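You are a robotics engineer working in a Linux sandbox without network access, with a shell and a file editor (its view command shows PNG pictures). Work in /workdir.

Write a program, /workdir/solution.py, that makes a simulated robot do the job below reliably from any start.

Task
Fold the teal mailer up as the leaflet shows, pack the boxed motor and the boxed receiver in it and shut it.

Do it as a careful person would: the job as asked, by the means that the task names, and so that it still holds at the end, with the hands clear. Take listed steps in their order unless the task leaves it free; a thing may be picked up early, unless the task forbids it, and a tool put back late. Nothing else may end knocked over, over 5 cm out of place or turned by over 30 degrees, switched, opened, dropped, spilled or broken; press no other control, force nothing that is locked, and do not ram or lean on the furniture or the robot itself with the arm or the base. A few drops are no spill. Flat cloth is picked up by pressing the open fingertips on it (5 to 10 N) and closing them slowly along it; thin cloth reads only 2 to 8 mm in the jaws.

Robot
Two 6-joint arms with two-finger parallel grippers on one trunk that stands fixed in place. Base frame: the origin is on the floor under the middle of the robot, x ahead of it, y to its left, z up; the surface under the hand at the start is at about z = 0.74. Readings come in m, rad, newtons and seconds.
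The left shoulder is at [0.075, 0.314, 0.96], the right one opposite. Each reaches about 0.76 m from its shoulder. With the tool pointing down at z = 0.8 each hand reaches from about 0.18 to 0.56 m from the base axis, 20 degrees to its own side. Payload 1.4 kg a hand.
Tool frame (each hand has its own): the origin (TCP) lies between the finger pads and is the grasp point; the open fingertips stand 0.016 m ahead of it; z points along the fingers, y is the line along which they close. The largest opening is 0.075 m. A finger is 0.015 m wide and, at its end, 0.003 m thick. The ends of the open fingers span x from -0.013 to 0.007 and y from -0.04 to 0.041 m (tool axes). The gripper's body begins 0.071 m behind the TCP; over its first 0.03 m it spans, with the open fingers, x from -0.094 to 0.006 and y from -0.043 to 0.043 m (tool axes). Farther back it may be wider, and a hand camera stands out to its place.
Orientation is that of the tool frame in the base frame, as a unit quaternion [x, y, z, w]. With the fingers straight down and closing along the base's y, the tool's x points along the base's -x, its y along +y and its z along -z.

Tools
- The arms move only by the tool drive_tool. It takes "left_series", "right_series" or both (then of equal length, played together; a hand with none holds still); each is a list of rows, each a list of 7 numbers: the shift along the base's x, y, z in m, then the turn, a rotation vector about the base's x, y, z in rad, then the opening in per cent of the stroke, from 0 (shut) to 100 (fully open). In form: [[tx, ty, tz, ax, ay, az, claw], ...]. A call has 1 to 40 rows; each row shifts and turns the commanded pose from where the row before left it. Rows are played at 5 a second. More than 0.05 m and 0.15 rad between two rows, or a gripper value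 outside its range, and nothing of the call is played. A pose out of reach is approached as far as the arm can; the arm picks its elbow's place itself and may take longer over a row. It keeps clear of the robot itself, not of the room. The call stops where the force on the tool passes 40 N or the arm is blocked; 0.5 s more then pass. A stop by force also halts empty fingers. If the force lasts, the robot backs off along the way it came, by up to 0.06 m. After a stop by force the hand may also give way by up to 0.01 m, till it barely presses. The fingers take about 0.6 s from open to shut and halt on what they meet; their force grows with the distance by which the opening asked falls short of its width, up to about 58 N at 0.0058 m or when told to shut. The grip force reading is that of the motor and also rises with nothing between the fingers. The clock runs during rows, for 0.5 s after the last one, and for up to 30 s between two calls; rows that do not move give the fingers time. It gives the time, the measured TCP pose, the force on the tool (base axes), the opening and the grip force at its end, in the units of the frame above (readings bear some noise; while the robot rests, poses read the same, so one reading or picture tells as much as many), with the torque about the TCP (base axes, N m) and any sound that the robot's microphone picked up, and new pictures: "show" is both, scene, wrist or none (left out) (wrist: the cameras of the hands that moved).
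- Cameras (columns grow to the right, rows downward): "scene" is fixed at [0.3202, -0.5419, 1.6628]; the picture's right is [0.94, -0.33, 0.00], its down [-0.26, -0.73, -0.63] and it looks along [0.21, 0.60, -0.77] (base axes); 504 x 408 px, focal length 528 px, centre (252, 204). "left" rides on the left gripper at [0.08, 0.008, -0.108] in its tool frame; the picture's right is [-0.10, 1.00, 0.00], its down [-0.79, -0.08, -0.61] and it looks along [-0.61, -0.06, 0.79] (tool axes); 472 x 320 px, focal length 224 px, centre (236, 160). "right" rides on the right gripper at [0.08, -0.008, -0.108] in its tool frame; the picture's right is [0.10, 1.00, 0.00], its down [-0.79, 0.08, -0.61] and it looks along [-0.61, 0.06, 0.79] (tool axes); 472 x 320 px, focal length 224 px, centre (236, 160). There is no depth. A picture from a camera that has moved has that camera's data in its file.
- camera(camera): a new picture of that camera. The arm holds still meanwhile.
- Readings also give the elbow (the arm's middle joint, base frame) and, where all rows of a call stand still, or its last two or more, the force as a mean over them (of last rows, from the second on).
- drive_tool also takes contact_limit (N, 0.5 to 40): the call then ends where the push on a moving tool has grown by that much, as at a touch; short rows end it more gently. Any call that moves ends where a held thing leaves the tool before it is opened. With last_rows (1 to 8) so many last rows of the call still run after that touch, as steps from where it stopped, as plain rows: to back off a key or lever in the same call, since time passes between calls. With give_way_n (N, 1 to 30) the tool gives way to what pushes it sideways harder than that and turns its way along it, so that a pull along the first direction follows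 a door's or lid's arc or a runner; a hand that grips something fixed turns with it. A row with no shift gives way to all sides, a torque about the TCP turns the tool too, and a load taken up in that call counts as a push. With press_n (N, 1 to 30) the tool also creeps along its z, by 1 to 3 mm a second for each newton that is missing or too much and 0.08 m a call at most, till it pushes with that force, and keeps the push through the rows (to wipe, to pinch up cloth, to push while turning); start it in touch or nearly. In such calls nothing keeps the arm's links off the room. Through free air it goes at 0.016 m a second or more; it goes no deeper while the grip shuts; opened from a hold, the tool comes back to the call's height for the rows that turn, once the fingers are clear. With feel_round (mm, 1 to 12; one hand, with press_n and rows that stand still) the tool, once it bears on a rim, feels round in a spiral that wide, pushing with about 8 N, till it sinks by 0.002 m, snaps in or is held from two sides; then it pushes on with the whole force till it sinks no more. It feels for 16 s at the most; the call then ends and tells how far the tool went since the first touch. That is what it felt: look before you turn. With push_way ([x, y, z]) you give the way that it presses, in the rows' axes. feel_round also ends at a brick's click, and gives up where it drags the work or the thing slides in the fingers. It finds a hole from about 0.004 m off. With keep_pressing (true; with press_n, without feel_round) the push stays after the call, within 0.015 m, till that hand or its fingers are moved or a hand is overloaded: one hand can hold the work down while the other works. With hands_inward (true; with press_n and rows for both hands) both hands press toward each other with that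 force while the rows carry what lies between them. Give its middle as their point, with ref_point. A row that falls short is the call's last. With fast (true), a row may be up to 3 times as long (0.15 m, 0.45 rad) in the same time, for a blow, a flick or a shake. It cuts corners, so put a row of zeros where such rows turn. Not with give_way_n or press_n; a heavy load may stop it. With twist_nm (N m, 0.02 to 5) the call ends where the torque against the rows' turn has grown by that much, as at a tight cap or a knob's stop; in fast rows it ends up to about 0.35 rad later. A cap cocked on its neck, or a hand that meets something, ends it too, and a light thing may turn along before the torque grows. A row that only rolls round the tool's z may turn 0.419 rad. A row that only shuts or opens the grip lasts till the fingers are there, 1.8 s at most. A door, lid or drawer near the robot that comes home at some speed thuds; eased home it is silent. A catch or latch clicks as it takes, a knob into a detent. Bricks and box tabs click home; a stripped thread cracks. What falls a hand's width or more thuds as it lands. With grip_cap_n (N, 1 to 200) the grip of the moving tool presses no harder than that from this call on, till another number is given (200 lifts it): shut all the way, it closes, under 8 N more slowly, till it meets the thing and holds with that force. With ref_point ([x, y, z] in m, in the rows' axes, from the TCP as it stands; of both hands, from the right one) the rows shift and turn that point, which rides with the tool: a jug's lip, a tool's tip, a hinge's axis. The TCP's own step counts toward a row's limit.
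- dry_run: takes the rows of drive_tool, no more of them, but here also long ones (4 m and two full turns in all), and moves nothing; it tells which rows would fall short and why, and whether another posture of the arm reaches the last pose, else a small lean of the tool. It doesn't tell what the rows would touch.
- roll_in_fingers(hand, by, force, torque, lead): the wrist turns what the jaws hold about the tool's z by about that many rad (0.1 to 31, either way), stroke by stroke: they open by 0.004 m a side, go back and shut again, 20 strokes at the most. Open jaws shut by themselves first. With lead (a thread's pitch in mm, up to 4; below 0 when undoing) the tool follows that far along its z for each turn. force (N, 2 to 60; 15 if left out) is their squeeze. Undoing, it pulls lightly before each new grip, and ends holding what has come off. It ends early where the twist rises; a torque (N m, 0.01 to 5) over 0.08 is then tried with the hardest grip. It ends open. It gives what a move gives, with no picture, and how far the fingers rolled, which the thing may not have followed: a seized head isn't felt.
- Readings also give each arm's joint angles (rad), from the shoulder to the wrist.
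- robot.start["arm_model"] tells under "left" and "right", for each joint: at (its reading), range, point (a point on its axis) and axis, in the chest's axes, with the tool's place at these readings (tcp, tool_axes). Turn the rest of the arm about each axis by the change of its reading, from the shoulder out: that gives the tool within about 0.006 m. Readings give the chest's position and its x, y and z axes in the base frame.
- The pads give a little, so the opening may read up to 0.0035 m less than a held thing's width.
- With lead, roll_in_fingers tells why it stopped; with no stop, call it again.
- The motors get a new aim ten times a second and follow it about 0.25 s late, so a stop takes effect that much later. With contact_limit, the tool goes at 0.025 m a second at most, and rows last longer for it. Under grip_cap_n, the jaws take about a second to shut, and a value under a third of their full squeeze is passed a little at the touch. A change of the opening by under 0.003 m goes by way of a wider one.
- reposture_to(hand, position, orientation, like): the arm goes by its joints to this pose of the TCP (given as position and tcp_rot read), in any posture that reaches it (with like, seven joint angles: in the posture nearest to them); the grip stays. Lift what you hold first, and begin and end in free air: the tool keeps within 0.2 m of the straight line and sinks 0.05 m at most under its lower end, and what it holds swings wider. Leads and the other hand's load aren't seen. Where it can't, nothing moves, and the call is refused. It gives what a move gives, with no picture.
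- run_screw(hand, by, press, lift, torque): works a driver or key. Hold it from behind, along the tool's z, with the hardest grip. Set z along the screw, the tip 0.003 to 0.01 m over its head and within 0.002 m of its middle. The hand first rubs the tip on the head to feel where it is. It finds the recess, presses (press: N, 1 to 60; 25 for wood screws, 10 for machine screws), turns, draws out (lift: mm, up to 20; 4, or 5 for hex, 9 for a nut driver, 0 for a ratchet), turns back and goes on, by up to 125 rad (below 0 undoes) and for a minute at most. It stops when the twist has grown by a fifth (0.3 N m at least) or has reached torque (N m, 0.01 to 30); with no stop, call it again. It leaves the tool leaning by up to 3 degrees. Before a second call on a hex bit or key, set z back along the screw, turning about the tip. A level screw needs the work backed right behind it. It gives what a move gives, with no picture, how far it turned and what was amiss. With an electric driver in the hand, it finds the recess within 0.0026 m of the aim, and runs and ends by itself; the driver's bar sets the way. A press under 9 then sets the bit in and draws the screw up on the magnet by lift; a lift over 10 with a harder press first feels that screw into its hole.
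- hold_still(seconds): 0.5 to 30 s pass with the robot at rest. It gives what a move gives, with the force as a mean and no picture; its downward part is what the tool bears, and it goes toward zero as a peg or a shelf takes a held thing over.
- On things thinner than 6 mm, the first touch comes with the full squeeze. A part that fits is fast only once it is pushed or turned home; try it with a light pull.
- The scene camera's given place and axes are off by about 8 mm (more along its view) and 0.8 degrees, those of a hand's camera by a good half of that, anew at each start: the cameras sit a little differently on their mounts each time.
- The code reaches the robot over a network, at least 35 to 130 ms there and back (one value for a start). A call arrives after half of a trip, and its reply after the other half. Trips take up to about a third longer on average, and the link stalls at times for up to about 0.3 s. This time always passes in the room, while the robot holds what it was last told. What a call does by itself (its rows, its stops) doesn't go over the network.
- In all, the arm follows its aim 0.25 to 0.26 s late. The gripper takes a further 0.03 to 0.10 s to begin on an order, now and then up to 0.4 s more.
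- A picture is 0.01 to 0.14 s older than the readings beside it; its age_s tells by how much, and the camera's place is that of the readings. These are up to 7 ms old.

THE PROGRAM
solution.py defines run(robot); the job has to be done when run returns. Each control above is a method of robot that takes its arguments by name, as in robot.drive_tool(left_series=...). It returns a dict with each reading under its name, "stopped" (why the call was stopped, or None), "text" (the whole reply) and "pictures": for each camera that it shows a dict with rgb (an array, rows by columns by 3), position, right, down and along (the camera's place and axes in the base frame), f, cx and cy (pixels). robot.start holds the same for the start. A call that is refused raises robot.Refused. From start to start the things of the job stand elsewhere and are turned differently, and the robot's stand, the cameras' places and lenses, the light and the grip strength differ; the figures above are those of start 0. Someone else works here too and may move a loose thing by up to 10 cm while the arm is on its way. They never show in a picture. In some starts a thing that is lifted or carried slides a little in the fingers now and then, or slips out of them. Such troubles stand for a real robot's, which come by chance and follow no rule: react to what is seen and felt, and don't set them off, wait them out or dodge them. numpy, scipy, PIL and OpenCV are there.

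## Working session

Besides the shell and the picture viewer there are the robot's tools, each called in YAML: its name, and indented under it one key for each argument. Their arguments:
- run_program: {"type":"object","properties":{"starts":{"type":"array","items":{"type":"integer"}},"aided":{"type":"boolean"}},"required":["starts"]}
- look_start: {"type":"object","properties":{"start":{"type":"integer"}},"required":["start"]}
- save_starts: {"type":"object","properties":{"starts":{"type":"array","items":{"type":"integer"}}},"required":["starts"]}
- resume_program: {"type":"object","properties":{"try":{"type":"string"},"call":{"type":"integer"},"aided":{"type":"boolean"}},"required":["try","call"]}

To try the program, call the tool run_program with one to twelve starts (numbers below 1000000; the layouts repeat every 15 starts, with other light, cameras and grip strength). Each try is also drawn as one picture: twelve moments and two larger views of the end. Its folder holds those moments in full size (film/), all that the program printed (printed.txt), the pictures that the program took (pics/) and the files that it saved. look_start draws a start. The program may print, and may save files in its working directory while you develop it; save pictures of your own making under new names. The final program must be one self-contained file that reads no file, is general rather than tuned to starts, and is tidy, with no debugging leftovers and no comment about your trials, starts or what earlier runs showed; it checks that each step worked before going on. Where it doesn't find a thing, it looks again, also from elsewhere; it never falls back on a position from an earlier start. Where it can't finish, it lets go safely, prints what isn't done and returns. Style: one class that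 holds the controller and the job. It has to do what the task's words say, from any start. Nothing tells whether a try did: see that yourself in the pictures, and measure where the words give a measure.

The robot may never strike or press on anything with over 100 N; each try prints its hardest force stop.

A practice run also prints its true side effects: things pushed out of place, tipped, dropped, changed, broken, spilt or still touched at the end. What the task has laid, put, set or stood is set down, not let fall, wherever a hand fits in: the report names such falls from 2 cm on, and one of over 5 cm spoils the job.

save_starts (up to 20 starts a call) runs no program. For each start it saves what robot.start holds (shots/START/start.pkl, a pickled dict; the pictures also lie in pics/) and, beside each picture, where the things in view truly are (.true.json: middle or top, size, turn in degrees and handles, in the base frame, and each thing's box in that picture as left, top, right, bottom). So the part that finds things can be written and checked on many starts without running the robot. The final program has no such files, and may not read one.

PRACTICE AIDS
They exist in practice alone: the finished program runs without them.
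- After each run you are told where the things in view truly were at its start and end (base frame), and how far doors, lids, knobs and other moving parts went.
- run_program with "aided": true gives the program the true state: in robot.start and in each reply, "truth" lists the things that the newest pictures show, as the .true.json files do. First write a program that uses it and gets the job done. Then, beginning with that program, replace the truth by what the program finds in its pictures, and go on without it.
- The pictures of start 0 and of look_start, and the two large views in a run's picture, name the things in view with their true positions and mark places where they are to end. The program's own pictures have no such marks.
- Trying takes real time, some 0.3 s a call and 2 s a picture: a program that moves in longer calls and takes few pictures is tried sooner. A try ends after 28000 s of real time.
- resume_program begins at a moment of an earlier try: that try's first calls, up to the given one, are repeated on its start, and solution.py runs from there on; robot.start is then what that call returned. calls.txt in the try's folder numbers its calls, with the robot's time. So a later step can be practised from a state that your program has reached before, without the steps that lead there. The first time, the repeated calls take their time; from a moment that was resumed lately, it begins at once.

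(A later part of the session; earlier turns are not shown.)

```bash
cd /workdir; cat src/8_run.py src/1_arm.py
```

```text
    # ---- The job ----

    @staticmethod
    def require(condition, trouble):
        if not condition:
            raise Failed(trouble)

    def inspect(self, shift=8):
        """Look at the mailer with both hands, from other places if that does not show it."""
        for number, (place, angles) in enumerate(LID_INSPECTIONS if self.angle('tuck') > 20 else INSPECTIONS):
            origin = self.square_frame(self.state)
            self.travel({side: [self.at(side, place, attitude(*angles), origin=origin)] for side in HANDS})
            cameras = (RIGHT, LEFT, SCENE) if number else (RIGHT, LEFT)
            with suppress(Failed):
                if self.look(*cameras, shift=shift * (1 + number)):
                    return
            self.loosen()
        raise Failed('the mailer is not as it should be')

    def loosen(self):
        """Allow for creases that do not stand where they were left."""
        fast = [(name, side) for name in WALL_PANELS for side in self.locked]
        for panel in PANELS[1:]:
            self.expect(panel, self.angle(panel), 8 if abs(self.angle(panel)) > 5 and panel not in fast else 2)

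    def retreat(self):
        """Let go gently with both hands and draw them back."""
        for side, arm in self.arms.items():
            opening = min(STROKE, arm.width + 14) if arm.opening < arm.width - 1.2 else arm.opening
            for shift in (0 * Z, 0 * Z, 20 * Z - 35 * arm.goal[:3, 2], max(0, TABLE + 80 - arm.goal[2, 3]) * Z):
                with suppress(Failed):
                    self.move({side: [self.here(side, shift, opening)] * 2}, 12, grip_cap_n=200)
        for side in HANDS:
            self.resume_aim(side)

    def recover(self):
        """After a mishap: get clear, see how the mailer is, and right it if it has tipped onto its back."""
        self.retreat()
        if max(map(self.angle, ('front', 'back'))) < 5:
            with suppress(Failed):
                self.find_blank()
        loose = self.angle('back') > 30 and not self.locked
        if loose:
            self.expect('back', 44, 8)
        self.loosen()
        try:
            self.inspect()
        except Failed:
            if not loose:
                raise
            self.pin(LEFT, self.angle('back'))
            self.let_go(LEFT, 110)
            self.inspect()

    def achieve(self, aim, step, margin, slack=0, tries=4):
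        """Repeat a step until its margin is above 0; at the last try, above minus `slack`."""
        for self.tries in range(tries):
            if margin() > 0:
                break
            try:
                step()
            except Failed as trouble:
                print(f'While trying to {aim}: {trouble}.')
                self.log('TROUBLE', aim, trouble, getattr(MailerJob, 'unreach', '') if 'reach' in str(trouble) else '')  #D
                self.recover()
            self.log('TRY', aim, self.tries, 'margin %.1f' % margin())  #D
        self.require(margin() > -slack, f'could not {aim}')

    def beyond(self, degrees, *panels):
        """The margin by which some creases all stand beyond an angle."""
        return lambda: min(map(self.angle, panels)) - degrees

    def lay_out(self):
        """Find the blank and the boxes, clear the mat and lay the blank square before the robot."""
        self.find_blank()
        self.calibrate(FIRST_VIEWS)
        views = self.survey(1)
        self.find_blank(views)
        self.map_mat(views + self.survey(2))
        for name in BOXES:
            self.find_box(name, views)
        self.clear_mat()
        self.mark('cleared')  #D
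        self.find_blank()
        self.achieve('lay the blank square', self.slide_blank, self.squareness, 10, 12)
        self.calibrate(CLOSE_VIEWS)

    def begin_back_wall(self):
        """The next small step towards getting the back wall off the table."""
        if self.squareness() < -15:
            self.slide_blank()
        elif self.angle(('back ear', RIGHT)) < 8:
            self.lift_back_ear()
        else:
            self.start_back_wall()

    def raise_walls(self):
        self.achieve('lift the back wall', self.begin_back_wall, self.beyond(9, 'back'), tries=10)
        self.achieve('raise the back wall', self.raise_back_wall, self.beyond(44, 'back'), 5)
        self.mark('back')  #D
        self.achieve('raise the front wall', self.raise_front_wall, self.beyond(35, 'front'))
        self.achieve('stand the front wall upright', self.crease_front_wall, self.beyond(81, 'front'), 6, 3)

    def fold_all_ears(self):
        for side, name in HANDS.items():
            self.achieve(f'fold the {name} ears in', partial(self.fold_ears, side),
                         self.beyond(75, ('front ear', side), ('back ear', side)), 15, 3)

    def lift_strips(self):
        for side, name in HANDS.items():
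            self.achieve(f'raise the {name} wall', partial(self.lift_strip, side), self.beyond(25, ('outer', side)))

    def close_wall(self, side):
        """Fold a side strip over the ears and into its slot, while the other hand holds the mailer."""
        self.slide_mailer(self.target)
        self.stand_by(side)
        if side == RIGHT:
            self.hold_back_wall(LEFT)
            if self.angle('lid') > -10:
                self.lean_lid(side)
        else:
            self.clamp(RIGHT)
        self.clicked &= sum(self.strip(side)) > 235
        for _ in range(2):
            if self.clicked:
                break
            self.stand_by(side)
            self.look(side, shift=6)
            self.wrap_strip(side)
            self.seat_tab(side)
        if self.clicked:
            self.look(side)
            self.press_wall(side)
            self.locked.add(side)
        self.stand_by(side)
        if side == RIGHT:
            self.release(LEFT, 44.5, -10)
            self.expect('back', 79 if self.clicked else 48, 5)
        else:
            self.carry_mailer(RIGHT, self.target)
            self.release(RIGHT)
        self.inspect()

    def close_walls(self):
        self.target = PACKING_PLACE
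        for side, name in HANDS.items():
            self.clicked = False
            self.achieve(f'lock the {name} wall', partial(self.close_wall, side),
                         lambda: sum(self.strip(side)) - 240 - 100 * (side not in self.locked), tries=3)
            for panel in WALL_PANELS:
                self.note(side, panel, 90, 1)
            self.mark(name)  #D

    def pack(self):
        for name in BOXES:
            self.achieve(f'put the {name} in the mailer', partial(self.pack_box, name),
                         partial(self.depth_in_mailer, name), tries=9)

    def crease_wing(self, side):
        """Fold a wing of the lid, while the other hand holds the front wall."""
        self.slide_mailer(self.target)
        self.hold_front_wall(-side, self.angle('front'))
        self.look(side)
        self.fold_wing(side)
        self.stand_by(side)
        self.release(-side)
        self.inspect()

    def fold_flaps(self):
        for side, name in HANDS.items():
            self.achieve(f'fold the {name} wing in', partial(self.crease_wing, side),
                         self.beyond(86, ('wing', side)), 6, 3)
        self.mark('wings')  #D
        self.achieve('fold the tuck flap', self.crease_tuck, self.beyond(55, 'tuck'), 15, 3)
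        self.achieve('stand the lid upright', self.tilt_lid, lambda: self.closing() + 17, 8, 2)

    def tuck_in(self):
        self.slide_mailer(self.target)
        self.close_lid(RIGHT)

    def shut(self):
        self.achieve('tuck the lid in', self.tuck_in, lambda: self.closing() - 69, tries=3)
        self.achieve('press the lid down', self.press_lid, lambda: self.closing() - 82, 12, 1)

    def finish(self):
        self.expect('back', min(self.angle('back'), 80), 3)
        self.achieve('square the walls', self.square_up, self.beyond(85, 'front', 'back'), 10, 3)
        self.achieve('press the lid home', self.press_lid, lambda: self.closing() - 85, 3, 3)

    def run(self):
        steps = [('lay out the blank', self.lay_out), ('raise the front and back walls', self.raise_walls),
                 ('fold the ears', self.fold_all_ears), ('raise the side walls', self.lift_strips),
                 ('lock the side walls', self.close_walls), ('pack the boxes', self.pack),
                 ('fold the wings and the tuck flap', self.fold_flaps), ('shut the lid', self.shut),
                 ('square the mailer', self.finish)]
        for number, (_, step) in enumerate(steps):
            try:
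                step()
            except (Failed, self.robot.Refused, ValueError) as reason:
                print(f'Stopped: {reason}. Not done:', '; '.join(name for name, _ in steps[number:]))
                self.log('FAILED', step.__name__, reason, getattr(MailerJob, 'unreach', '') if 'reach' in str(reason) else '')  #D
                self.log(__import__('traceback').format_exc()) if not isinstance(reason, Failed) else 0  #D
                self.retreat()
                self.log('END', self.peek(RIGHT, LEFT, 0))  #D
                return
            self.mark(f's{number + 1}')  #D
        print('The mailer is folded, packed and shut.')
        self.log('END', self.peek(RIGHT, LEFT, 0))  #D
        self.wait(30)  #D
        self.log('END+30', self.peek(RIGHT, LEFT))  #D
    # ---- The arms' geometry ----

    def new_arm(self, side):
        """An arm's geometry, its errors as far as they are known, and what it was last told."""
        model = self.reading['arm_model'][HANDS[side]]
        chest = np.array(self.reading['chest position']) * 1e3
        axes = np.array(model['axis'])[JOINTS]
        tool = frame(Rotation.from_matrix(np.array(model['tool_axes']).T).as_matrix(),
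                     np.array(model['tcp']) * 1e3 + chest) @ frame(place=TIP_AHEAD * Z)
        arm = SimpleNamespace(
            side=side, name=HANDS[side], zero=np.array(model['at'])[JOINTS], tool=tool,
            limits=np.array(model['range'])[JOINTS], axes=axes / np.linalg.norm(axes, axis=1)[:, None],
            points=np.array(model['point'])[JOINTS] * 1e3 + chest, errors=np.zeros(len(ERROR_SPREAD)),
            local=np.zeros(6), way=np.zeros(6), force=np.zeros(3))
        arm.limits[2] = ELBOW_RANGE
        arm.screws = np.array([(hinge(axis, point, np.pi / 2) - hinge(axis, point, -np.pi / 2)) / 2
                               for axis, point in zip(arm.axes, arm.points)])
        arm.opening = min(STROKE, self.reading[arm.name + '_gripper_width'] * 1e3)
        self.read_arm(arm)
        arm.aim, arm.wanted = arm.read, arm.joints
        arm.goal = self.true_pose(arm, arm.joints)
        arm.mount = np.linalg.inv(arm.read) @ self.given_camera(self.reading['pictures'][arm.name])
        return arm

    def read_arm(self, arm):
        """Take an arm's tip pose, joint angles and opening from the newest reading."""
        reading = self.reading
        arm.read = frame(Rotation.from_quat(reading[arm.name + '_tcp_rot']).as_matrix(),
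                         np.array(reading[arm.name + '_position']) * 1e3) @ frame(place=TIP_AHEAD * Z)
        arm.joints = self.solve(arm, arm.read, np.array(reading[arm.name + '_joint angles'])[JOINTS])[0]
        arm.width = reading[arm.name + '_gripper_width'] * 1e3

    @staticmethod
    def chain(arm, joints):
        """The ideal arm's tip pose, with a point on each joint's axis and those axes."""
        angles = (joints - arm.zero)[:, None, None]
        links = np.eye(4) + np.sin(angles) * arm.screws + (1 - np.cos(angles)) * (arm.screws @ arm.screws)
        for index in range(1, 6):
            links[index] = links[index - 1] @ links[index]
        points = (links[:, :3, :3] @ arm.points[..., None])[..., 0] + links[:, :3, 3]
        return links[5] @ arm.tool, points, (links[:, :3, :3] @ arm.axes[..., None])[..., 0]

    def levers(self, arm, joints):
        """How the tip moves with each joint."""
        pose, points, axes = self.chain(arm, joints)
        return cross(axes, pose[:3, 3] - points)

    def solve(self, arm, target, joints):
        """The ideal arm's joint angles for a tip pose, and how far they fall short of it."""
        scale = np.r_[1, 1, 1, 200, 200, 200]
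        for _ in range(50):
            pose, points, axes = self.chain(arm, joints)
            miss = twist_between(pose, target) * scale
            if np.linalg.norm(miss) < .01:
                break
            slope = np.hstack([cross(axes, pose[:3, 3] - points), 200 * axes]).T
            step = np.linalg.solve(slope.T @ slope + 10 * np.eye(6), slope.T @ miss)
            joints = joints + step * min(1, .4 / np.abs(step).max())
        return joints, np.linalg.norm(miss)

    def joint_errors(self, arm, joints, errors):
        """By how much the joints truly stand off their readings."""
        pose, points, axes = self.chain(arm, joints)
        middles = np.vstack([(points[1:4] + points[2:5]) / 2, carry(pose, (-35, 0, -130))])
        levers = np.einsum('jk,jki->ji', LINK_WEIGHTS, middles - points[1:5, None])
        result = errors[:6] + errors[6:12] * (joints - USUAL_POSTURE)
        result[1:5] += errors[12:16] * cross(levers, axes[1:5])[:, 2]
        return result

    @staticmethod
    def base_error(errors):
        middle = frame(place=(400, 0, TABLE))
        return nudge(middle, errors[16:22]) @ np.linalg.inv(middle)

    def true_pose(self, arm, joints, errors=None):
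        """Where the tip truly is at these readings."""
        errors = arm.errors if errors is None else errors
        pose = self.chain(arm, joints + self.joint_errors(arm, joints, errors))[0]
        return nudge(self.base_error(errors) @ pose, arm.local)

    def joints_for(self, arm, pose, near):
        """The readings at which the tip truly has this pose."""
        ideal = np.linalg.inv(self.base_error(arm.errors)) @ nudge(pose, -arm.local)
        true, miss = self.solve(arm, ideal, near)
        joints = true - self.joint_errors(arm, true, arm.errors)
        joints = true - self.joint_errors(arm, joints, arm.errors)
        if miss > .5 or (joints < arm.limits[:, 0] + .03).any() or (joints > arm.limits[:, 1] - .03).any():
            MailerJob.unreach = ('UNREACH', arm.name, carry(np.linalg.inv(self.mailer()), pose[:3, 3]).round(), joints.round(2), round(miss))  #D
            raise Failed(f'the {arm.name} hand cannot reach its place')
        return joints

    def trunk_room(self, arm, joints):
        """How far a hand stays ahead of the robot's trunk."""
        corners = carry(self.chain(arm, joints)[0], self.hand_corners)
        return (corners[:, 0] + np.maximum(corners[:, 2] - TRUNK_TOP, 0)).min() - TRUNK_FRONT

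    def joints_near(self, arm, pose, near, lead):
        """The readings for a pose that leave room for a lead; at the end of its reach the tool leans a little."""
        def miss(joints):
            return np.r_[twist_between(self.true_pose(arm, joints), pose) * np.repeat((1, 20), 3),
                         min(0, self.trunk_room(arm, joints + lead) - 2)]

        bounds = arm.limits.T + ((.045,), (-.045,)) - (np.minimum(lead, 0), np.maximum(lead, 0))
        with suppress(Failed):
            joints = self.joints_for(arm, pose, near)
            if (bounds[0] < joints).all() and (joints < bounds[1]).all() and self.trunk_room(arm, joints + lead) > 2:
                return joints
        fit = least_squares(miss, np.clip(near, *bounds), bounds=bounds, ftol=1e-5)
        self.leaned = max(getattr(self, 'leaned', 0), np.linalg.norm(fit.fun) / 20)  #D
        self.require(np.linalg.norm(fit.fun) < 6, f'the {arm.name} hand cannot reach its place')
        return fit.x

    def tip(self, side):
        """Where the fingertips are, in the mailer's frame as the right hand would have it."""
        arm = self.arms[side]
        place = self.true_pose(arm, arm.joints)[:3, 3]
        return carry(np.linalg.inv(self.mailer()), place) * (side, 1, 1)

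    # ---- Motion ----

    def at(self, side, place, axes, opening=0, push=(0, 0, 0), origin=None):
        """A waypoint from its right-handed description in the mailer's (or another) frame."""
        origin = self.mailer() if origin is None else origin
        mirror = np.diag([side, 1., 1])
        pose = origin @ frame(mirror @ axes @ np.diag([1., side, 1]), mirror @ place)
        return SimpleNamespace(pose=pose, opening=opening, push=origin[:3, :3] @ mirror @ push)

    def plan(self, arm, waypoints, pace):
        """Rows through the waypoints that allow for the joints' friction and for the push."""
        steps, last = [], SimpleNamespace(pose=arm.goal, opening=arm.opening, push=arm.force)
        for number, point in enumerate(waypoints):
            twist = twist_between(last.pose, point.pose)
            length = max(np.linalg.norm(twist[:3]) / pace, np.linalg.norm(twist[3:]) / min(.12, pace / 150),
                         np.linalg.norm(point.push - last.push) / 3, 1)
            shares = np.linspace(0, 1, int(np.ceil(length - .01)) + 1)[1:]
            if point is waypoints[-1] and np.linalg.norm(twist[:3]) / len(shares) > 8:
                shares = np.r_[shares[:-1], 1 - np.array([.4, .12, 0]) / len(shares)]
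            steps += [(number, nudge(last.pose, twist * share), point.opening,
                       last.push + (point.push - last.push) * share) for share in shares]
            last = point
        after = SimpleNamespace(**vars(arm))
        rows, after.bound_for = [], []
        for number, pose, opening, push in steps:
            if pose[2, 3] < TABLE - 12:
                raise Failed('a move would go through the table')
            joints = self.joints_near(arm, pose, after.wanted, self.levers(arm, after.wanted) @ push / STIFFNESS)
            after.way = np.clip(after.way + (joints - after.wanted) / .002, -1, 1)
            lead = FRICTION * after.way + self.levers(arm, joints) @ push / STIFFNESS
            aim = self.chain(arm, joints + lead)[0]
            after.rows = getattr(after, 'rows', [])[:len(rows)] + [(joints, joints + lead, opening)]  #D
            tcp = after.aim @ TCP
            twist = twist_between(tcp, aim @ TCP)
            parts = int(max(np.linalg.norm(twist[:3]) / 49, np.linalg.norm(twist[3:]) / .148)) + 1
            row = np.round(twist / ROW_UNITS / parts, 4)
            rows += [[*row, opening / STROKE * 100]] * parts
            after.bound_for += [number] * parts
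            after.aim = nudge(tcp, row * ROW_UNITS * parts) @ np.linalg.inv(TCP)
            after.wanted, after.goal, after.opening, after.force = joints, pose, opening, push
        return rows, after

    def move(self, paths, pace=35, **options):
        """Take one or both hands through waypoints at `pace` mm a row."""
        plans = {side: self.plan(self.arms[side], path, pace) for side, path in paths.items()}
        count = max(len(rows) for rows, _ in plans.values())
        series = {}
        for side, (rows, after) in plans.items():
            rows += [[0] * 6 + rows[-1][6:]] * (count - len(rows))
            series[after.name + '_series'] = np.array(rows, float).tolist()
            vars(self.arms[side]).update(vars(after))
        for first in range(0, count, 40):
            try:
                self.reading = self.robot.drive_tool(
                    **{name: rows[first:first + 40] for name, rows in series.items()}, **options)
            except self.robot.Refused as refusal:
                for side in paths:
                    self.resume_aim(side)
                raise Failed('the robot refused a move') from refusal
            self.calls += 1  #D
            for arm in self.arms.values():
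                self.read_arm(arm)
            self.trace(paths)  #D
            self.clicked |= 'click' in self.reading['text']
            stopped = self.reading['stopped'] or ''
            if stopped or 'approached as far' in self.reading['text']:
                holding = {side: [SimpleNamespace(pose=arm.goal, opening=arm.opening, push=arm.force)]
                           for side, arm in self.arms.items() if arm.force.any()}
                for side in HANDS if stopped else paths:
                    self.start_afresh(self.arms[side])
                row = re.search(r'row (\d+)', self.reading['text'])
                if 'left the tool' not in stopped or not row:
                    raise Failed('an arm was stopped on its way')
                # Card that slips between the fingers ends a call too; the rest of the way still holds.
                done = first + int(row[1])
                rest = {side: path[self.arms[side].bound_for[:done][-1]:] for side, path in paths.items()}
                return self.move({**holding, **rest}, pace)

    def travel(self, paths):
        """Take free hands through waypoints, or as near to them as they get."""
        try:
            if paths:
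                self.move(paths)
        except Failed:
            for side in paths:
                self.resume_aim(side)

    def steer(self, paths, pace, limit, most):
        """Take hands to one waypoint after another, making up by `most` mm for how far they missed the last."""
        extra = {side: np.zeros(3) for side in paths}
        for points in zip(*paths.values()):
            self.move({side: [SimpleNamespace(**{**vars(point), 'pose': frame(place=extra[side]) @ point.pose})]
                       for side, point in zip(paths, points)}, pace)
            for side, point in zip(paths, points):
                arm = self.arms[side]
                miss = (point.pose - self.true_pose(arm, arm.joints))[:3, 3]
                self.log('  steer', side, miss @ self.mailer()[:3, :3], extra[side] @ self.mailer()[:3, :3], self.peek(side) if self.angle('tuck') > 20 and side == RIGHT else '')  #D
                self.require(np.linalg.norm(miss) < limit, 'a hand is held up')
                extra[side] = np.clip(extra[side] + .7 * miss, np.negative(most), most)

    def wait(self, seconds):
        self.robot.hold_still(seconds=seconds)
        self.calls += 1  #D

    def start_afresh(self, arm):
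        """After a stop the robot aims at where the hand is."""
        arm.aim, arm.wanted, arm.goal = arm.read, arm.joints, self.true_pose(arm, arm.joints)
        arm.way, arm.force = np.zeros(6), np.zeros(3)

    def resume_aim(self, side):
        """Tell the robot outright to aim at where a free hand is."""
        arm = self.arms[side]
        tcp = arm.read @ TCP
        with suppress(self.robot.Refused):
            self.calls += 1  #D
            self.reading = self.robot.reposture_to(
                hand=arm.name, position=(tcp[:3, 3] / 1e3).tolist(), like=self.reading[arm.name + '_joint angles'],
                orientation=Rotation.from_matrix(tcp[:3, :3]).as_quat().tolist())
            self.start_afresh(arm)
            self.read_arm(arm)

    def here(self, side, shift=(0, 0, 0), opening=None):
        """The hand's present goal as a waypoint, shifted along the base's axes."""
        arm = self.arms[side]
        return SimpleNamespace(pose=frame(place=shift) @ arm.goal, push=np.zeros(3),
                               opening=arm.opening if opening is None else opening)
```

```bash
cd /workdir; ls runs/115_start80/ | head -30; ls runs/115_start80/pics | tail -40; sed -n '475,500p' runs/115_start80/calls.txt | cut -c1-260
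```

```text
box_025_motor.pkl
box_025_receiver.pkl
box_029_receiver.pkl
box_033_receiver.pkl
box_039_receiver.pkl
box_041_receiver.pkl
box_043_receiver.pkl
box_375_receiver.pkl
calls.txt
film
film.png
log.txt
look_103.pkl
look_110.pkl
look_115.pkl
look_122.pkl
look_132.pkl
look_146.pkl
look_161.pkl
look_172.pkl
look_183.pkl
look_190.pkl
look_196.pkl
look_207.pkl
look_214.pkl
look_220.pkl
look_234.pkl
look_238.pkl
look_252.pkl
look_256.pkl
527_right.json
527_right.png
529_right.json
529_right.png
531_right.json
531_right.png
533_right.json
533_right.png
535_right.json
535_right.png
537_right.json
537_right.png
549_right.json
549_right.png
550_left.json
550_left.png
552_right.json
552_right.png
553_left.json
553_left.png
554_scene.json
554_scene.png
556_right.json
556_right.png
557_left.json
557_left.png
558_scene.json
558_scene.png
560_right.json
560_right.png
561_left.json
561_left.png
562_scene.json
562_scene.png
573_right.json
573_right.png
574_left.json
574_left.png
575_scene.json
575_scene.png
475 924.7 s camera
476 927.2 s drive_tool
477 928.3 s drive_tool
478 930.5 s drive_tool
479 930.6 s camera
480 932.0 s drive_tool
481 932.0 s camera
482 933.0 s drive_tool
483 933.1 s camera
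484 935.4 s drive_tool
485 935.5 s camera
486 936.9 s drive_tool
487 936.9 s camera
488 939.4 s drive_tool
489 939.5 s camera
490 940.5 s drive_tool
491 941.4 s drive_tool
492 943.6 s drive_tool
493 944.6 s drive_tool
494 945.6 s drive_tool
495 946.5 s drive_tool
496 948.7 s drive_tool
497 950.5 s drive_tool
498 951.3 s reposture_to
499 952.1 s reposture_to
500 955.5 s drive_tool
```

```bash
cd /workdir; for d in runs/115_start* runs/114_start*; do echo == $d; awk '/MARK s7/{f=1} f&&/steer 1/{print} /MARK s8/{f=0}' $d/log.txt | sed -E 's/.*steer 1 (\[[^]]*\]).*lid=([-0-9.]*).*tuck=([-0-9.]*).*/\1 \2 \3/' | cut -c1-40 | tr '\n' '|' | tr -s ' '; echo; grep "TRY stand the lid" -B1 $d/log.txt | head -1 | grep -o "[RL]w=[^ ]*" | tr '\n' ' '; echo; done
```

```text
== runs/115_start75
[ 0.6 -1.2 1.7] 18.8 82.2|[ 0.1 0.7 -0.4] 23.5 96.4|[-0.6 1.4 1.7] 25.9 99.6|[-1.4 -3.5 -2.7] 40.4 104.2|[-1.1 -6.9 -4.5] 46.1 110.6|[ 1.2 -6.9 -6. ] 54.3 112.9|[ 2.8 -4.5 -4. ] 64.5 111.0|[ 1.2 -4. -2.2] 75.6 104.1|[-0.6 -5.1 1.8] 83.5 81.9|[-9. 7.1 15. ] 104.4 73.1|[-7.8 4.8 10.9] 104.4 73.1|[-8.1 3.4 6.2] 104.5 73.0|[-7.7 3. 2.7] 104.8 72.7|
Rw=93(92) Lw=92(92) 
== runs/115_start77
[-0.9 -1.4 2.5] 17.4 79.6|[-0.9 -1.9 0.8] 20.7 95.1|[-1.1 -2.4 1.3] 22.9 96.5|[-1.1 -5.1 -5.1] 37.7 98.4|[-1.3 -6.8 -4.8] 46.1 104.2|[ 0.2 -4.6 -3.7] 56.6 104.9|[ 1.3 -2.4 -1.7] 67.1 102.4|[ 1.6 -1.7 0. ] 76.8 96.2|[-2.3 -6.3 2.5] 80.1 83.8|[-2.8 -7.8 2.8] 79.3 83.8|[-9.2 5.1 13.8] 103.1 74.7|[-8. 4. 9.2] 103.1 74.6|[-8.2 3.2 5.2] 103.2 74.5|
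Rw=91(89) Lw=92(91) 
== runs/115_start78
[-1.5 1.3 3. ] 16.9 82.3|[-1.6 2.5 2.4] 21.9 97.1|[-1.3 -2.8 1.6] 21.4 100.3|[-2. -5.5 -4.3] 37.6 101.3|[-2.6 -5.8 -4.8] 46.9 104.1|[-0.6 -3.9 -2.2] 59.4 104.4|[ 0.6 -1.3 -0.3] 69.8 99.9|[ 1.1 -0.9 0.8] 79.3 93.6|[-0.9 -6. 1.4] 80.0 84.6|[-10.3 7.5 16.4] 102.7 75.1|[-9.2 5.6 12.5] 102.8 75.0|[-9.5 3.6 7.8] 102.9 74.9|[-9.2 3.2 4.4] 103.2 74.6|
Rw=94(92) Lw=94(93) 
== runs/115_start79
[-0.2 -0.2 1.4] 19.1 81.1|[-0.4 0.8 0.6] 24.3 96.2|[-0.5 0.5 2.4] 27.6 99.1|[-1.3 -1.3 -0.4] 44.8 99.3|[-0.8 -2.7 -2.2] 52.2 101.3|[ 0.3 -3.5 -4.4] 59.7 103.7|[ 1.3 -4.2 -2.5] 69.6 101.2|[ 1.5 -1.2 0.1] 81.2 91.7|[-0.8 -6.5 0.4] 81.5 82.7|[-9.6 7.6 13.7] 102.3 75.1|[-9.1 5.5 10.6] 103.4 74.2|[-9. 3.9 6. ] 103.6 74.0|[-8.7 3.6 2.4] 103.8 73.8|
Rw=88(88) Lw=90(89) 
== runs/115_start80
[-1.2 -0.3 0.1] 18.0 81.6|[-1.3 0.5 0.3] 22.3 98.5|[-1.1 0.4 1.6] 24.9 100.9|[-1.5 -4.1 -2.8] 40.2 104.6|[ 0.3 -8.5 -7.6] 42.6 112.2|[ 3.1 -13.9 -11.4] 40.2 118.9|
Rw=95(94) Lw=92(91) 
== runs/115_start81
[-2.8 -1.5 1.5] 17.0 80.9|[-3. 1. 1.6] 23.0 95.1|[-2.6 0.6 1.9] 25.2 97.5|[-2.5 -5. -4.2] 39.5 99.4|[-2.1 -6.4 -6. ] 47.3 102.4|[ 0. -5. -4.6] 57.6 104.3|[0.8 0.5 2.7] 76.2 93.8|[ 0.4 -0.6 1.5] 82.8 87.7|[-2.8 -7.5 1. ] 81.0 86.1|[-9.1 6.2 14.5] 102.1 75.9|[-9.1 4.1 10.4] 102.1 75.8|[-9.1 2.6 5.7] 102.3 75.6|[-9. 2. 1.9] 102.6 75.2|
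Rw=93(92) Lw=92(92) 
== runs/115_start82
[-0.1 0. 1.5] 17.9 81.7|[-0.3 0.7 0.1] 22.3 96.2|[-0.3 1.6 2.5] 25.3 99.5|[-1.8 -3.8 -2.3] 39.6 102.7|[-1.3 -7.2 -4.5] 45.7 108.9|[ 1.3 -6.2 -5.9] 54.1 109.7|[ 1.6 -1.5 -0.4] 69.7 103.6|[ 0.4 -1.5 0.4] 80.0 94.3|[-1. -6.3 2.1] 82.1 85.9|[-8.1 6.2 14.4] 102.1 75.8|[-7.2 4.1 10.3] 102.2 75.8|[-6.9 2.9 5.6] 102.3 75.6|[-6.8 2.2 2.1] 102.4 75.4|
Rw=92(91) Lw=94(93) 
== runs/115_start84
[-1. -3. 0.9] 16.5 81.4|[-1.1 1.5 0.9] 23.6 95.5|[-1.2 0.8 1.8] 26.2 98.7|[-2.4 0.2 0. ] 44.9 98.5|[-2.5 -2.1 -1.4] 52.3 101.5|[ 0.1 -5.8 -5.7] 57.9 103.3|[ 2.1 -4.5 -3.2] 68.1 101.7|[ 1.9 -1.6 -1.9] 78.4 92.5|[-0.2 -6.2 -1.2] 79.1 84.3|[-3.5 -4.4 3.5] 88.6 83.0|[-9.7 5.1 11.6] 102.8 75.0|[-8.6 3.9 7.1] 102.9 74.9|[-8.8 2.9 3.4] 103.0 74.7|
Rw=92(91) Lw=93(92) 
== runs/115_start87
[1. 1.3 2.5] 17.7 83.8|[0.3 1.1 1.3] 22.2 98.0|[ 0.2 -0.8 2.3] 23.8 101.4|[-1.2 -5.6 -4.4] 38.1 103.3|[-0.8 -7. -4.4] 46.2 108.1|[ 0.4 -5.3 -4.2] 56.8 107.6|[ 1.9 -2.1 -2.2] 68.1 102.1|[ 0.5 -1.4 0.8] 80.5 91.8|[-1.2 -6.1 1.8] 82.0 83.8|[-9.5 7.7 16. ] 103.0 74.7|[-8.8 5.3 11.9] 103.1 74.7|[-8.7 3.8 6.9] 103.2 74.5|[-8.8 3.3 3.4] 103.4 74.3|
Rw=86(87) Lw=92(90) 
== runs/115_start88
[-0.2 -0.6 0.7] 16.6 81.3|[-0.4 0.2 0.7] 21.2 98.5|[-0.7 0.4 2. ] 24.5 100.2|[-1.7 -4.3 -4.1] 38.8 102.0|[-2. -5.4 -5.5] 46.5 105.1|[ 0.4 -7.1 -6.3] 53.3 111.4|[ 2.7 -6. -4.6] 62.1 110.4|[ 1.2 -5.9 -5.1] 69.5 106.9|[-1.7 -6.8 0.3] 79.4 86.9|[-9.2 5.9 14. ] 101.5 76.5|[-8.7 4.1 9.7] 101.6 76.4|[-8.6 2.6 5. ] 101.6 76.3|[-8.5 2.2 1.8] 101.8 76.2|
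Rw=94(92) Lw=90(90) 
== runs/114_start46
[-0.9 2.1 2.2] 19.8 85.0|[-1.5 1.4 2.3] 24.2 100.6|[-1.2 -2.6 1.3] 24.3 103.8|[-1.5 -8. -4.9] 36.4 109.8|[ -0.1 -10.5 -8.6] 40.2 116.0|[ 1.9 -7.1 -6.5] 53.0 116.0|[ 2. -6.6 -3.1] 65.6 114.8|[ 0.7 -6.1 -3.6] 72.7 108.9|[-1.5 -4.5 0.4] 82.1 84.8|[-3.7 -5.6 5.2] 89.1 83.2|[-2.4 -7.2 2.1] 89.5 83.1|[-0.2 -7.4 -1.9] 90.1 82.9|[-0.1 -7.8 -5.1] 90.5 82.7|
Rw=109(103) Lw=90(90) 
== runs/114_start47
[-1.6 -1. 1.4] 18.7 80.8|[-1.5 0.8 0.4] 23.8 96.2|[-1.4 0.6 2.5] 26.7 100.1|[-1.8 -3. -1.5] 41.6 102.8|[-1.1 -7.2 -4.7] 46.2 108.9|[ 0.7 -7.8 -6.7] 53.2 112.8|[ 2.2 -6.1 -5.7] 61.9 112.1|[ 1.2 -6.1 -3.7] 72.1 107.4|[-1.6 -5.9 0.8] 81.0 83.9|[-3.1 -6.1 4.3] 86.0 83.4|[-7.5 1.8 11.1] 103.2 74.6|[-5.4 2. 6.5] 103.2 74.5|[-5.6 1.3 3.1] 103.3 74.5|
Rw=93(92) Lw=90(90) 
== runs/114_start49
[-0.2 -1.6 2. ] 20.8 80.9|[-0.5 1. 0.9] 26.5 95.7|[-0.6 2.1 2.5] 27.9 99.0|[-1.3 -3. -2.8] 41.7 101.1|[-0.6 -4.4 -2.8] 50.8 105.2|[ 1.1 -4.6 -4.4] 59.6 105.8|[ 2. -3. -3.4] 69.1 102.6|[ 1.3 -1.3 0. ] 82.1 90.8|[-1.9 -6.7 1.6] 83.9 82.6|[-7.9 6. 14.4] 103.4 74.2|[-7.2 4.8 10.6] 103.5 74.2|[-7.1 3.2 5.8] 103.5 74.1|[-6.9 2.7 2.1] 103.7 73.9|
Rw=90(89) Lw=89(89) 
== runs/114_start53
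[-1.1 -0.5 0.7] 19.4 77.2|[-1.4 0.3 -1.3] 23.7 92.9|[-1.9 2. 2.2] 28.3 96.3|[-2.1 1. 2.6] 47.2 96.4|[-2.3 -0.5 -0.4] 54.3 98.2|[ 0.2 -2.2 -2.4] 62.1 99.2|[ 1.5 -1.9 -1.2] 70.9 97.9|[ 1.3 -1.9 -2.4] 77.5 94.9|[-1.8 -6.8 0.2] 79.4 84.4|[-1.9 -9.4 1. ] 79.2 84.3|[-8.7 2.6 11.3] 102.7 75.0|[-6.7 2.8 6.9] 102.8 75.0|[-7.5 1.5 3.4] 102.9 74.8|
Rw=89(89) Lw=88(88) 
== runs/114_start56
[-0.7 -1.5 0.8] 15.9 82.6|[-0.7 -0.1 0.2] 21.2 97.3|[-0.9 -3.3 -0.3] 21.6 100.3|[-1.4 -4.6 -3.6] 39.8 101.5|[-1.3 -7.3 -5.7] 47.4 105.2|[ 1. -6.4 -5.9] 56.3 106.6|[ 1.7 -2.1 -1.8] 69.7 101.2|[ 1.1 -2.5 -0.7] 79.0 95.9|[-0.4 -6.3 -0.5] 80.1 83.6|[-1.6 -8.9 -0.3] 79.5 83.5|[-7.8 3.8 11.2] 103.0 74.7|[-5.4 3.6 6.2] 103.1 74.7|[-6.5 2. 2.4] 103.2 74.5|
Rw=92(91) Lw=87(86) 
== runs/114_start58
[-0.6 0.9 2.3] 17.9 81.6|[-0.9 0.6 1.1] 21.4 97.0|[-1.1 0.9 2.6] 25.3 98.9|[-1.7 -3.4 -2.8] 39.7 99.9|[-2.1 -3.9 -3.7] 49.0 102.4|[ 0.9 -3.7 -3. ] 59.2 103.7|[ 1.5 -1.9 -1.6] 69.2 100.5|[ 1.1 -2.8 -1.2] 77.3 95.1|[ 0.3 -7.2 -0.4] 77.9 87.8|[-9.5 7. 14.9] 101.2 76.8|[-8.6 4.5 10.6] 101.3 76.7|[-8.4 3.3 6. ] 101.5 76.6|[-8.5 2.5 2.7] 101.7 76.3|
Rw=87(86) Lw=89(88) 
== runs/114_start70
[-0.9 1.8 2.8] 16.6 84.8|[-1.2 0.6 2.3] 20.3 100.1|[-1.3 -3.7 0.4] 19.7 103.2|[-1.8 -5.9 -3.8] 37.2 105.4|[-1.4 -8.1 -3.9] 45.4 110.4|[-0.2 -7.2 -6.3] 53.9 111.0|[ 1.6 -2.6 -2.4] 67.9 104.6|[ 0.2 -1.6 1.5] 81.2 93.2|[-0.7 -6.3 1.4] 81.8 85.0|[-9.1 6.9 15.3] 102.7 75.2|[-8.3 4.8 11.1] 102.7 75.1|[-8. 3.3 6.4] 102.8 75.0|[-8.3 2.3 3.1] 103.1 74.7|
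Rw=92(91) Lw=92(91) 
== runs/114_start74
[-1.1 -2.7 0.4] 16.7 80.1|[-1.5 0.5 -0.1] 22.6 94.7|[-1.2 -0.1 1.4] 24.5 97.9|[-1.6 -3.4 -2.6] 40.1 100.2|[-1.7 -5.6 -4.1] 47.9 105.2|[ 1.1 -6.4 -6.5] 54.7 107.8|[ 2.7 -4. -2. ] 68.9 102.3|[ 1.1 -2.5 -0.5] 79.3 91.9|[-2. -6.9 -0.5] 79.6 83.0|[ -2.2 -11. 0.3] 79.2 82.9|[-8.1 3.3 11.6] 103.3 74.4|[-6.3 3.1 7. ] 103.3 74.4|[-7.7 1.2 3.5] 103.4 74.3|
Rw=95(93) Lw=95(94) 
```

```bash
cd /workdir; cat dev/v.py | head -30; python3 dev/v.py 115_start80 1.3 3 'pics/529_right.png' 'pics/533_right.png' 'pics/535_right.png' 'pics/537_right.png' 'pics/549_right.png' 'pics/554_scene.png'
```

```text
#!/usr/bin/env python3
# v.py RUN scale cols glob[:crop]...  (looks in the run folder and its pics)
import sys,glob
from PIL import Image,ImageDraw
d=sorted(glob.glob('/workdir/runs/'+sys.argv[1]+'*'))[0];sc=float(sys.argv[2]);c=int(sys.argv[3]);ims=[]
for n in sys.argv[4:]:
    n,*crop=n.split(':')
    for f in sorted(glob.glob(f'{d}/{n}*.jpg')) or sorted(glob.glob(f'{d}/pics/{n}*.png')) or sorted(glob.glob(f'{d}/{n}*.png')):
        im=Image.open(f).convert('RGB');k=2 if f.endswith('jpg') else 1
        if crop: im=im.crop([int(v)*k for v in crop[0].split(',')])
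        s=sc*472/im.width;im=im.resize((int(im.width*s),int(im.height*s)),Image.LANCZOS)
        ImageDraw.Draw(im).text((3,3),f.split('/')[-1][:-4],fill=(255,0,255));ims.append(im)
W=max(i.width for i in ims);rows=[ims[i:i+c] for i in range(0,len(ims),c)]
M=Image.new('RGB',(W*c,sum(max(i.height for i in r) for r in rows)));y=0
for r in rows:
    for k,i in enumerate(r): M.paste(i,(k*W,y))
    y+=max(i.height for i in r)
M.save('/workdir/pics/a.png')Traceback (most recent call last):
  File "/workdir/dev/v.py", line 13, in <module>
    W=max(i.width for i in ims);rows=[ims[i:i+c] for i in range(0,len(ims),c)]
ValueError: max() iterable argument is empty
```

View /workdir/pics/a.png

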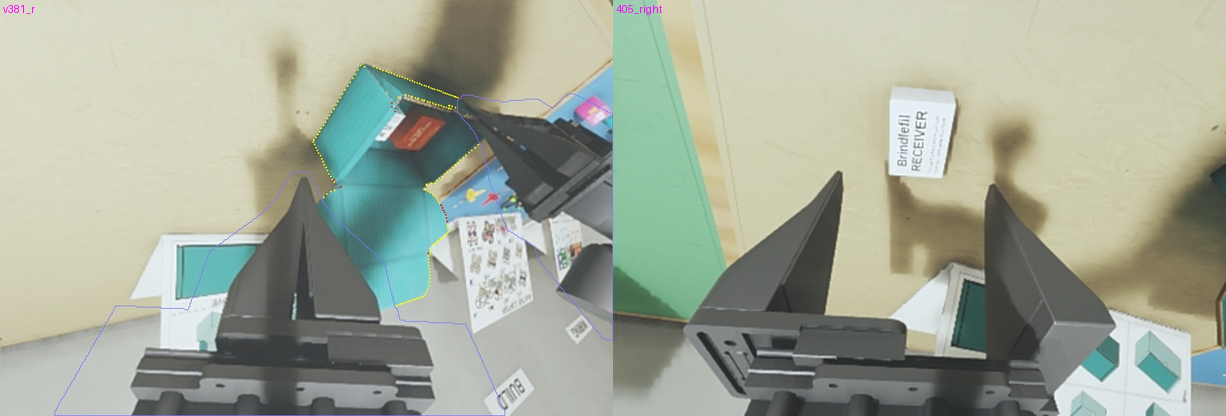

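```bash
cd /workdir; python3 dev/v.py 115_start80 1.3 3 529_right 533_right 535_right 537_right 549_right 554_scene
```

```text
(no output)
```

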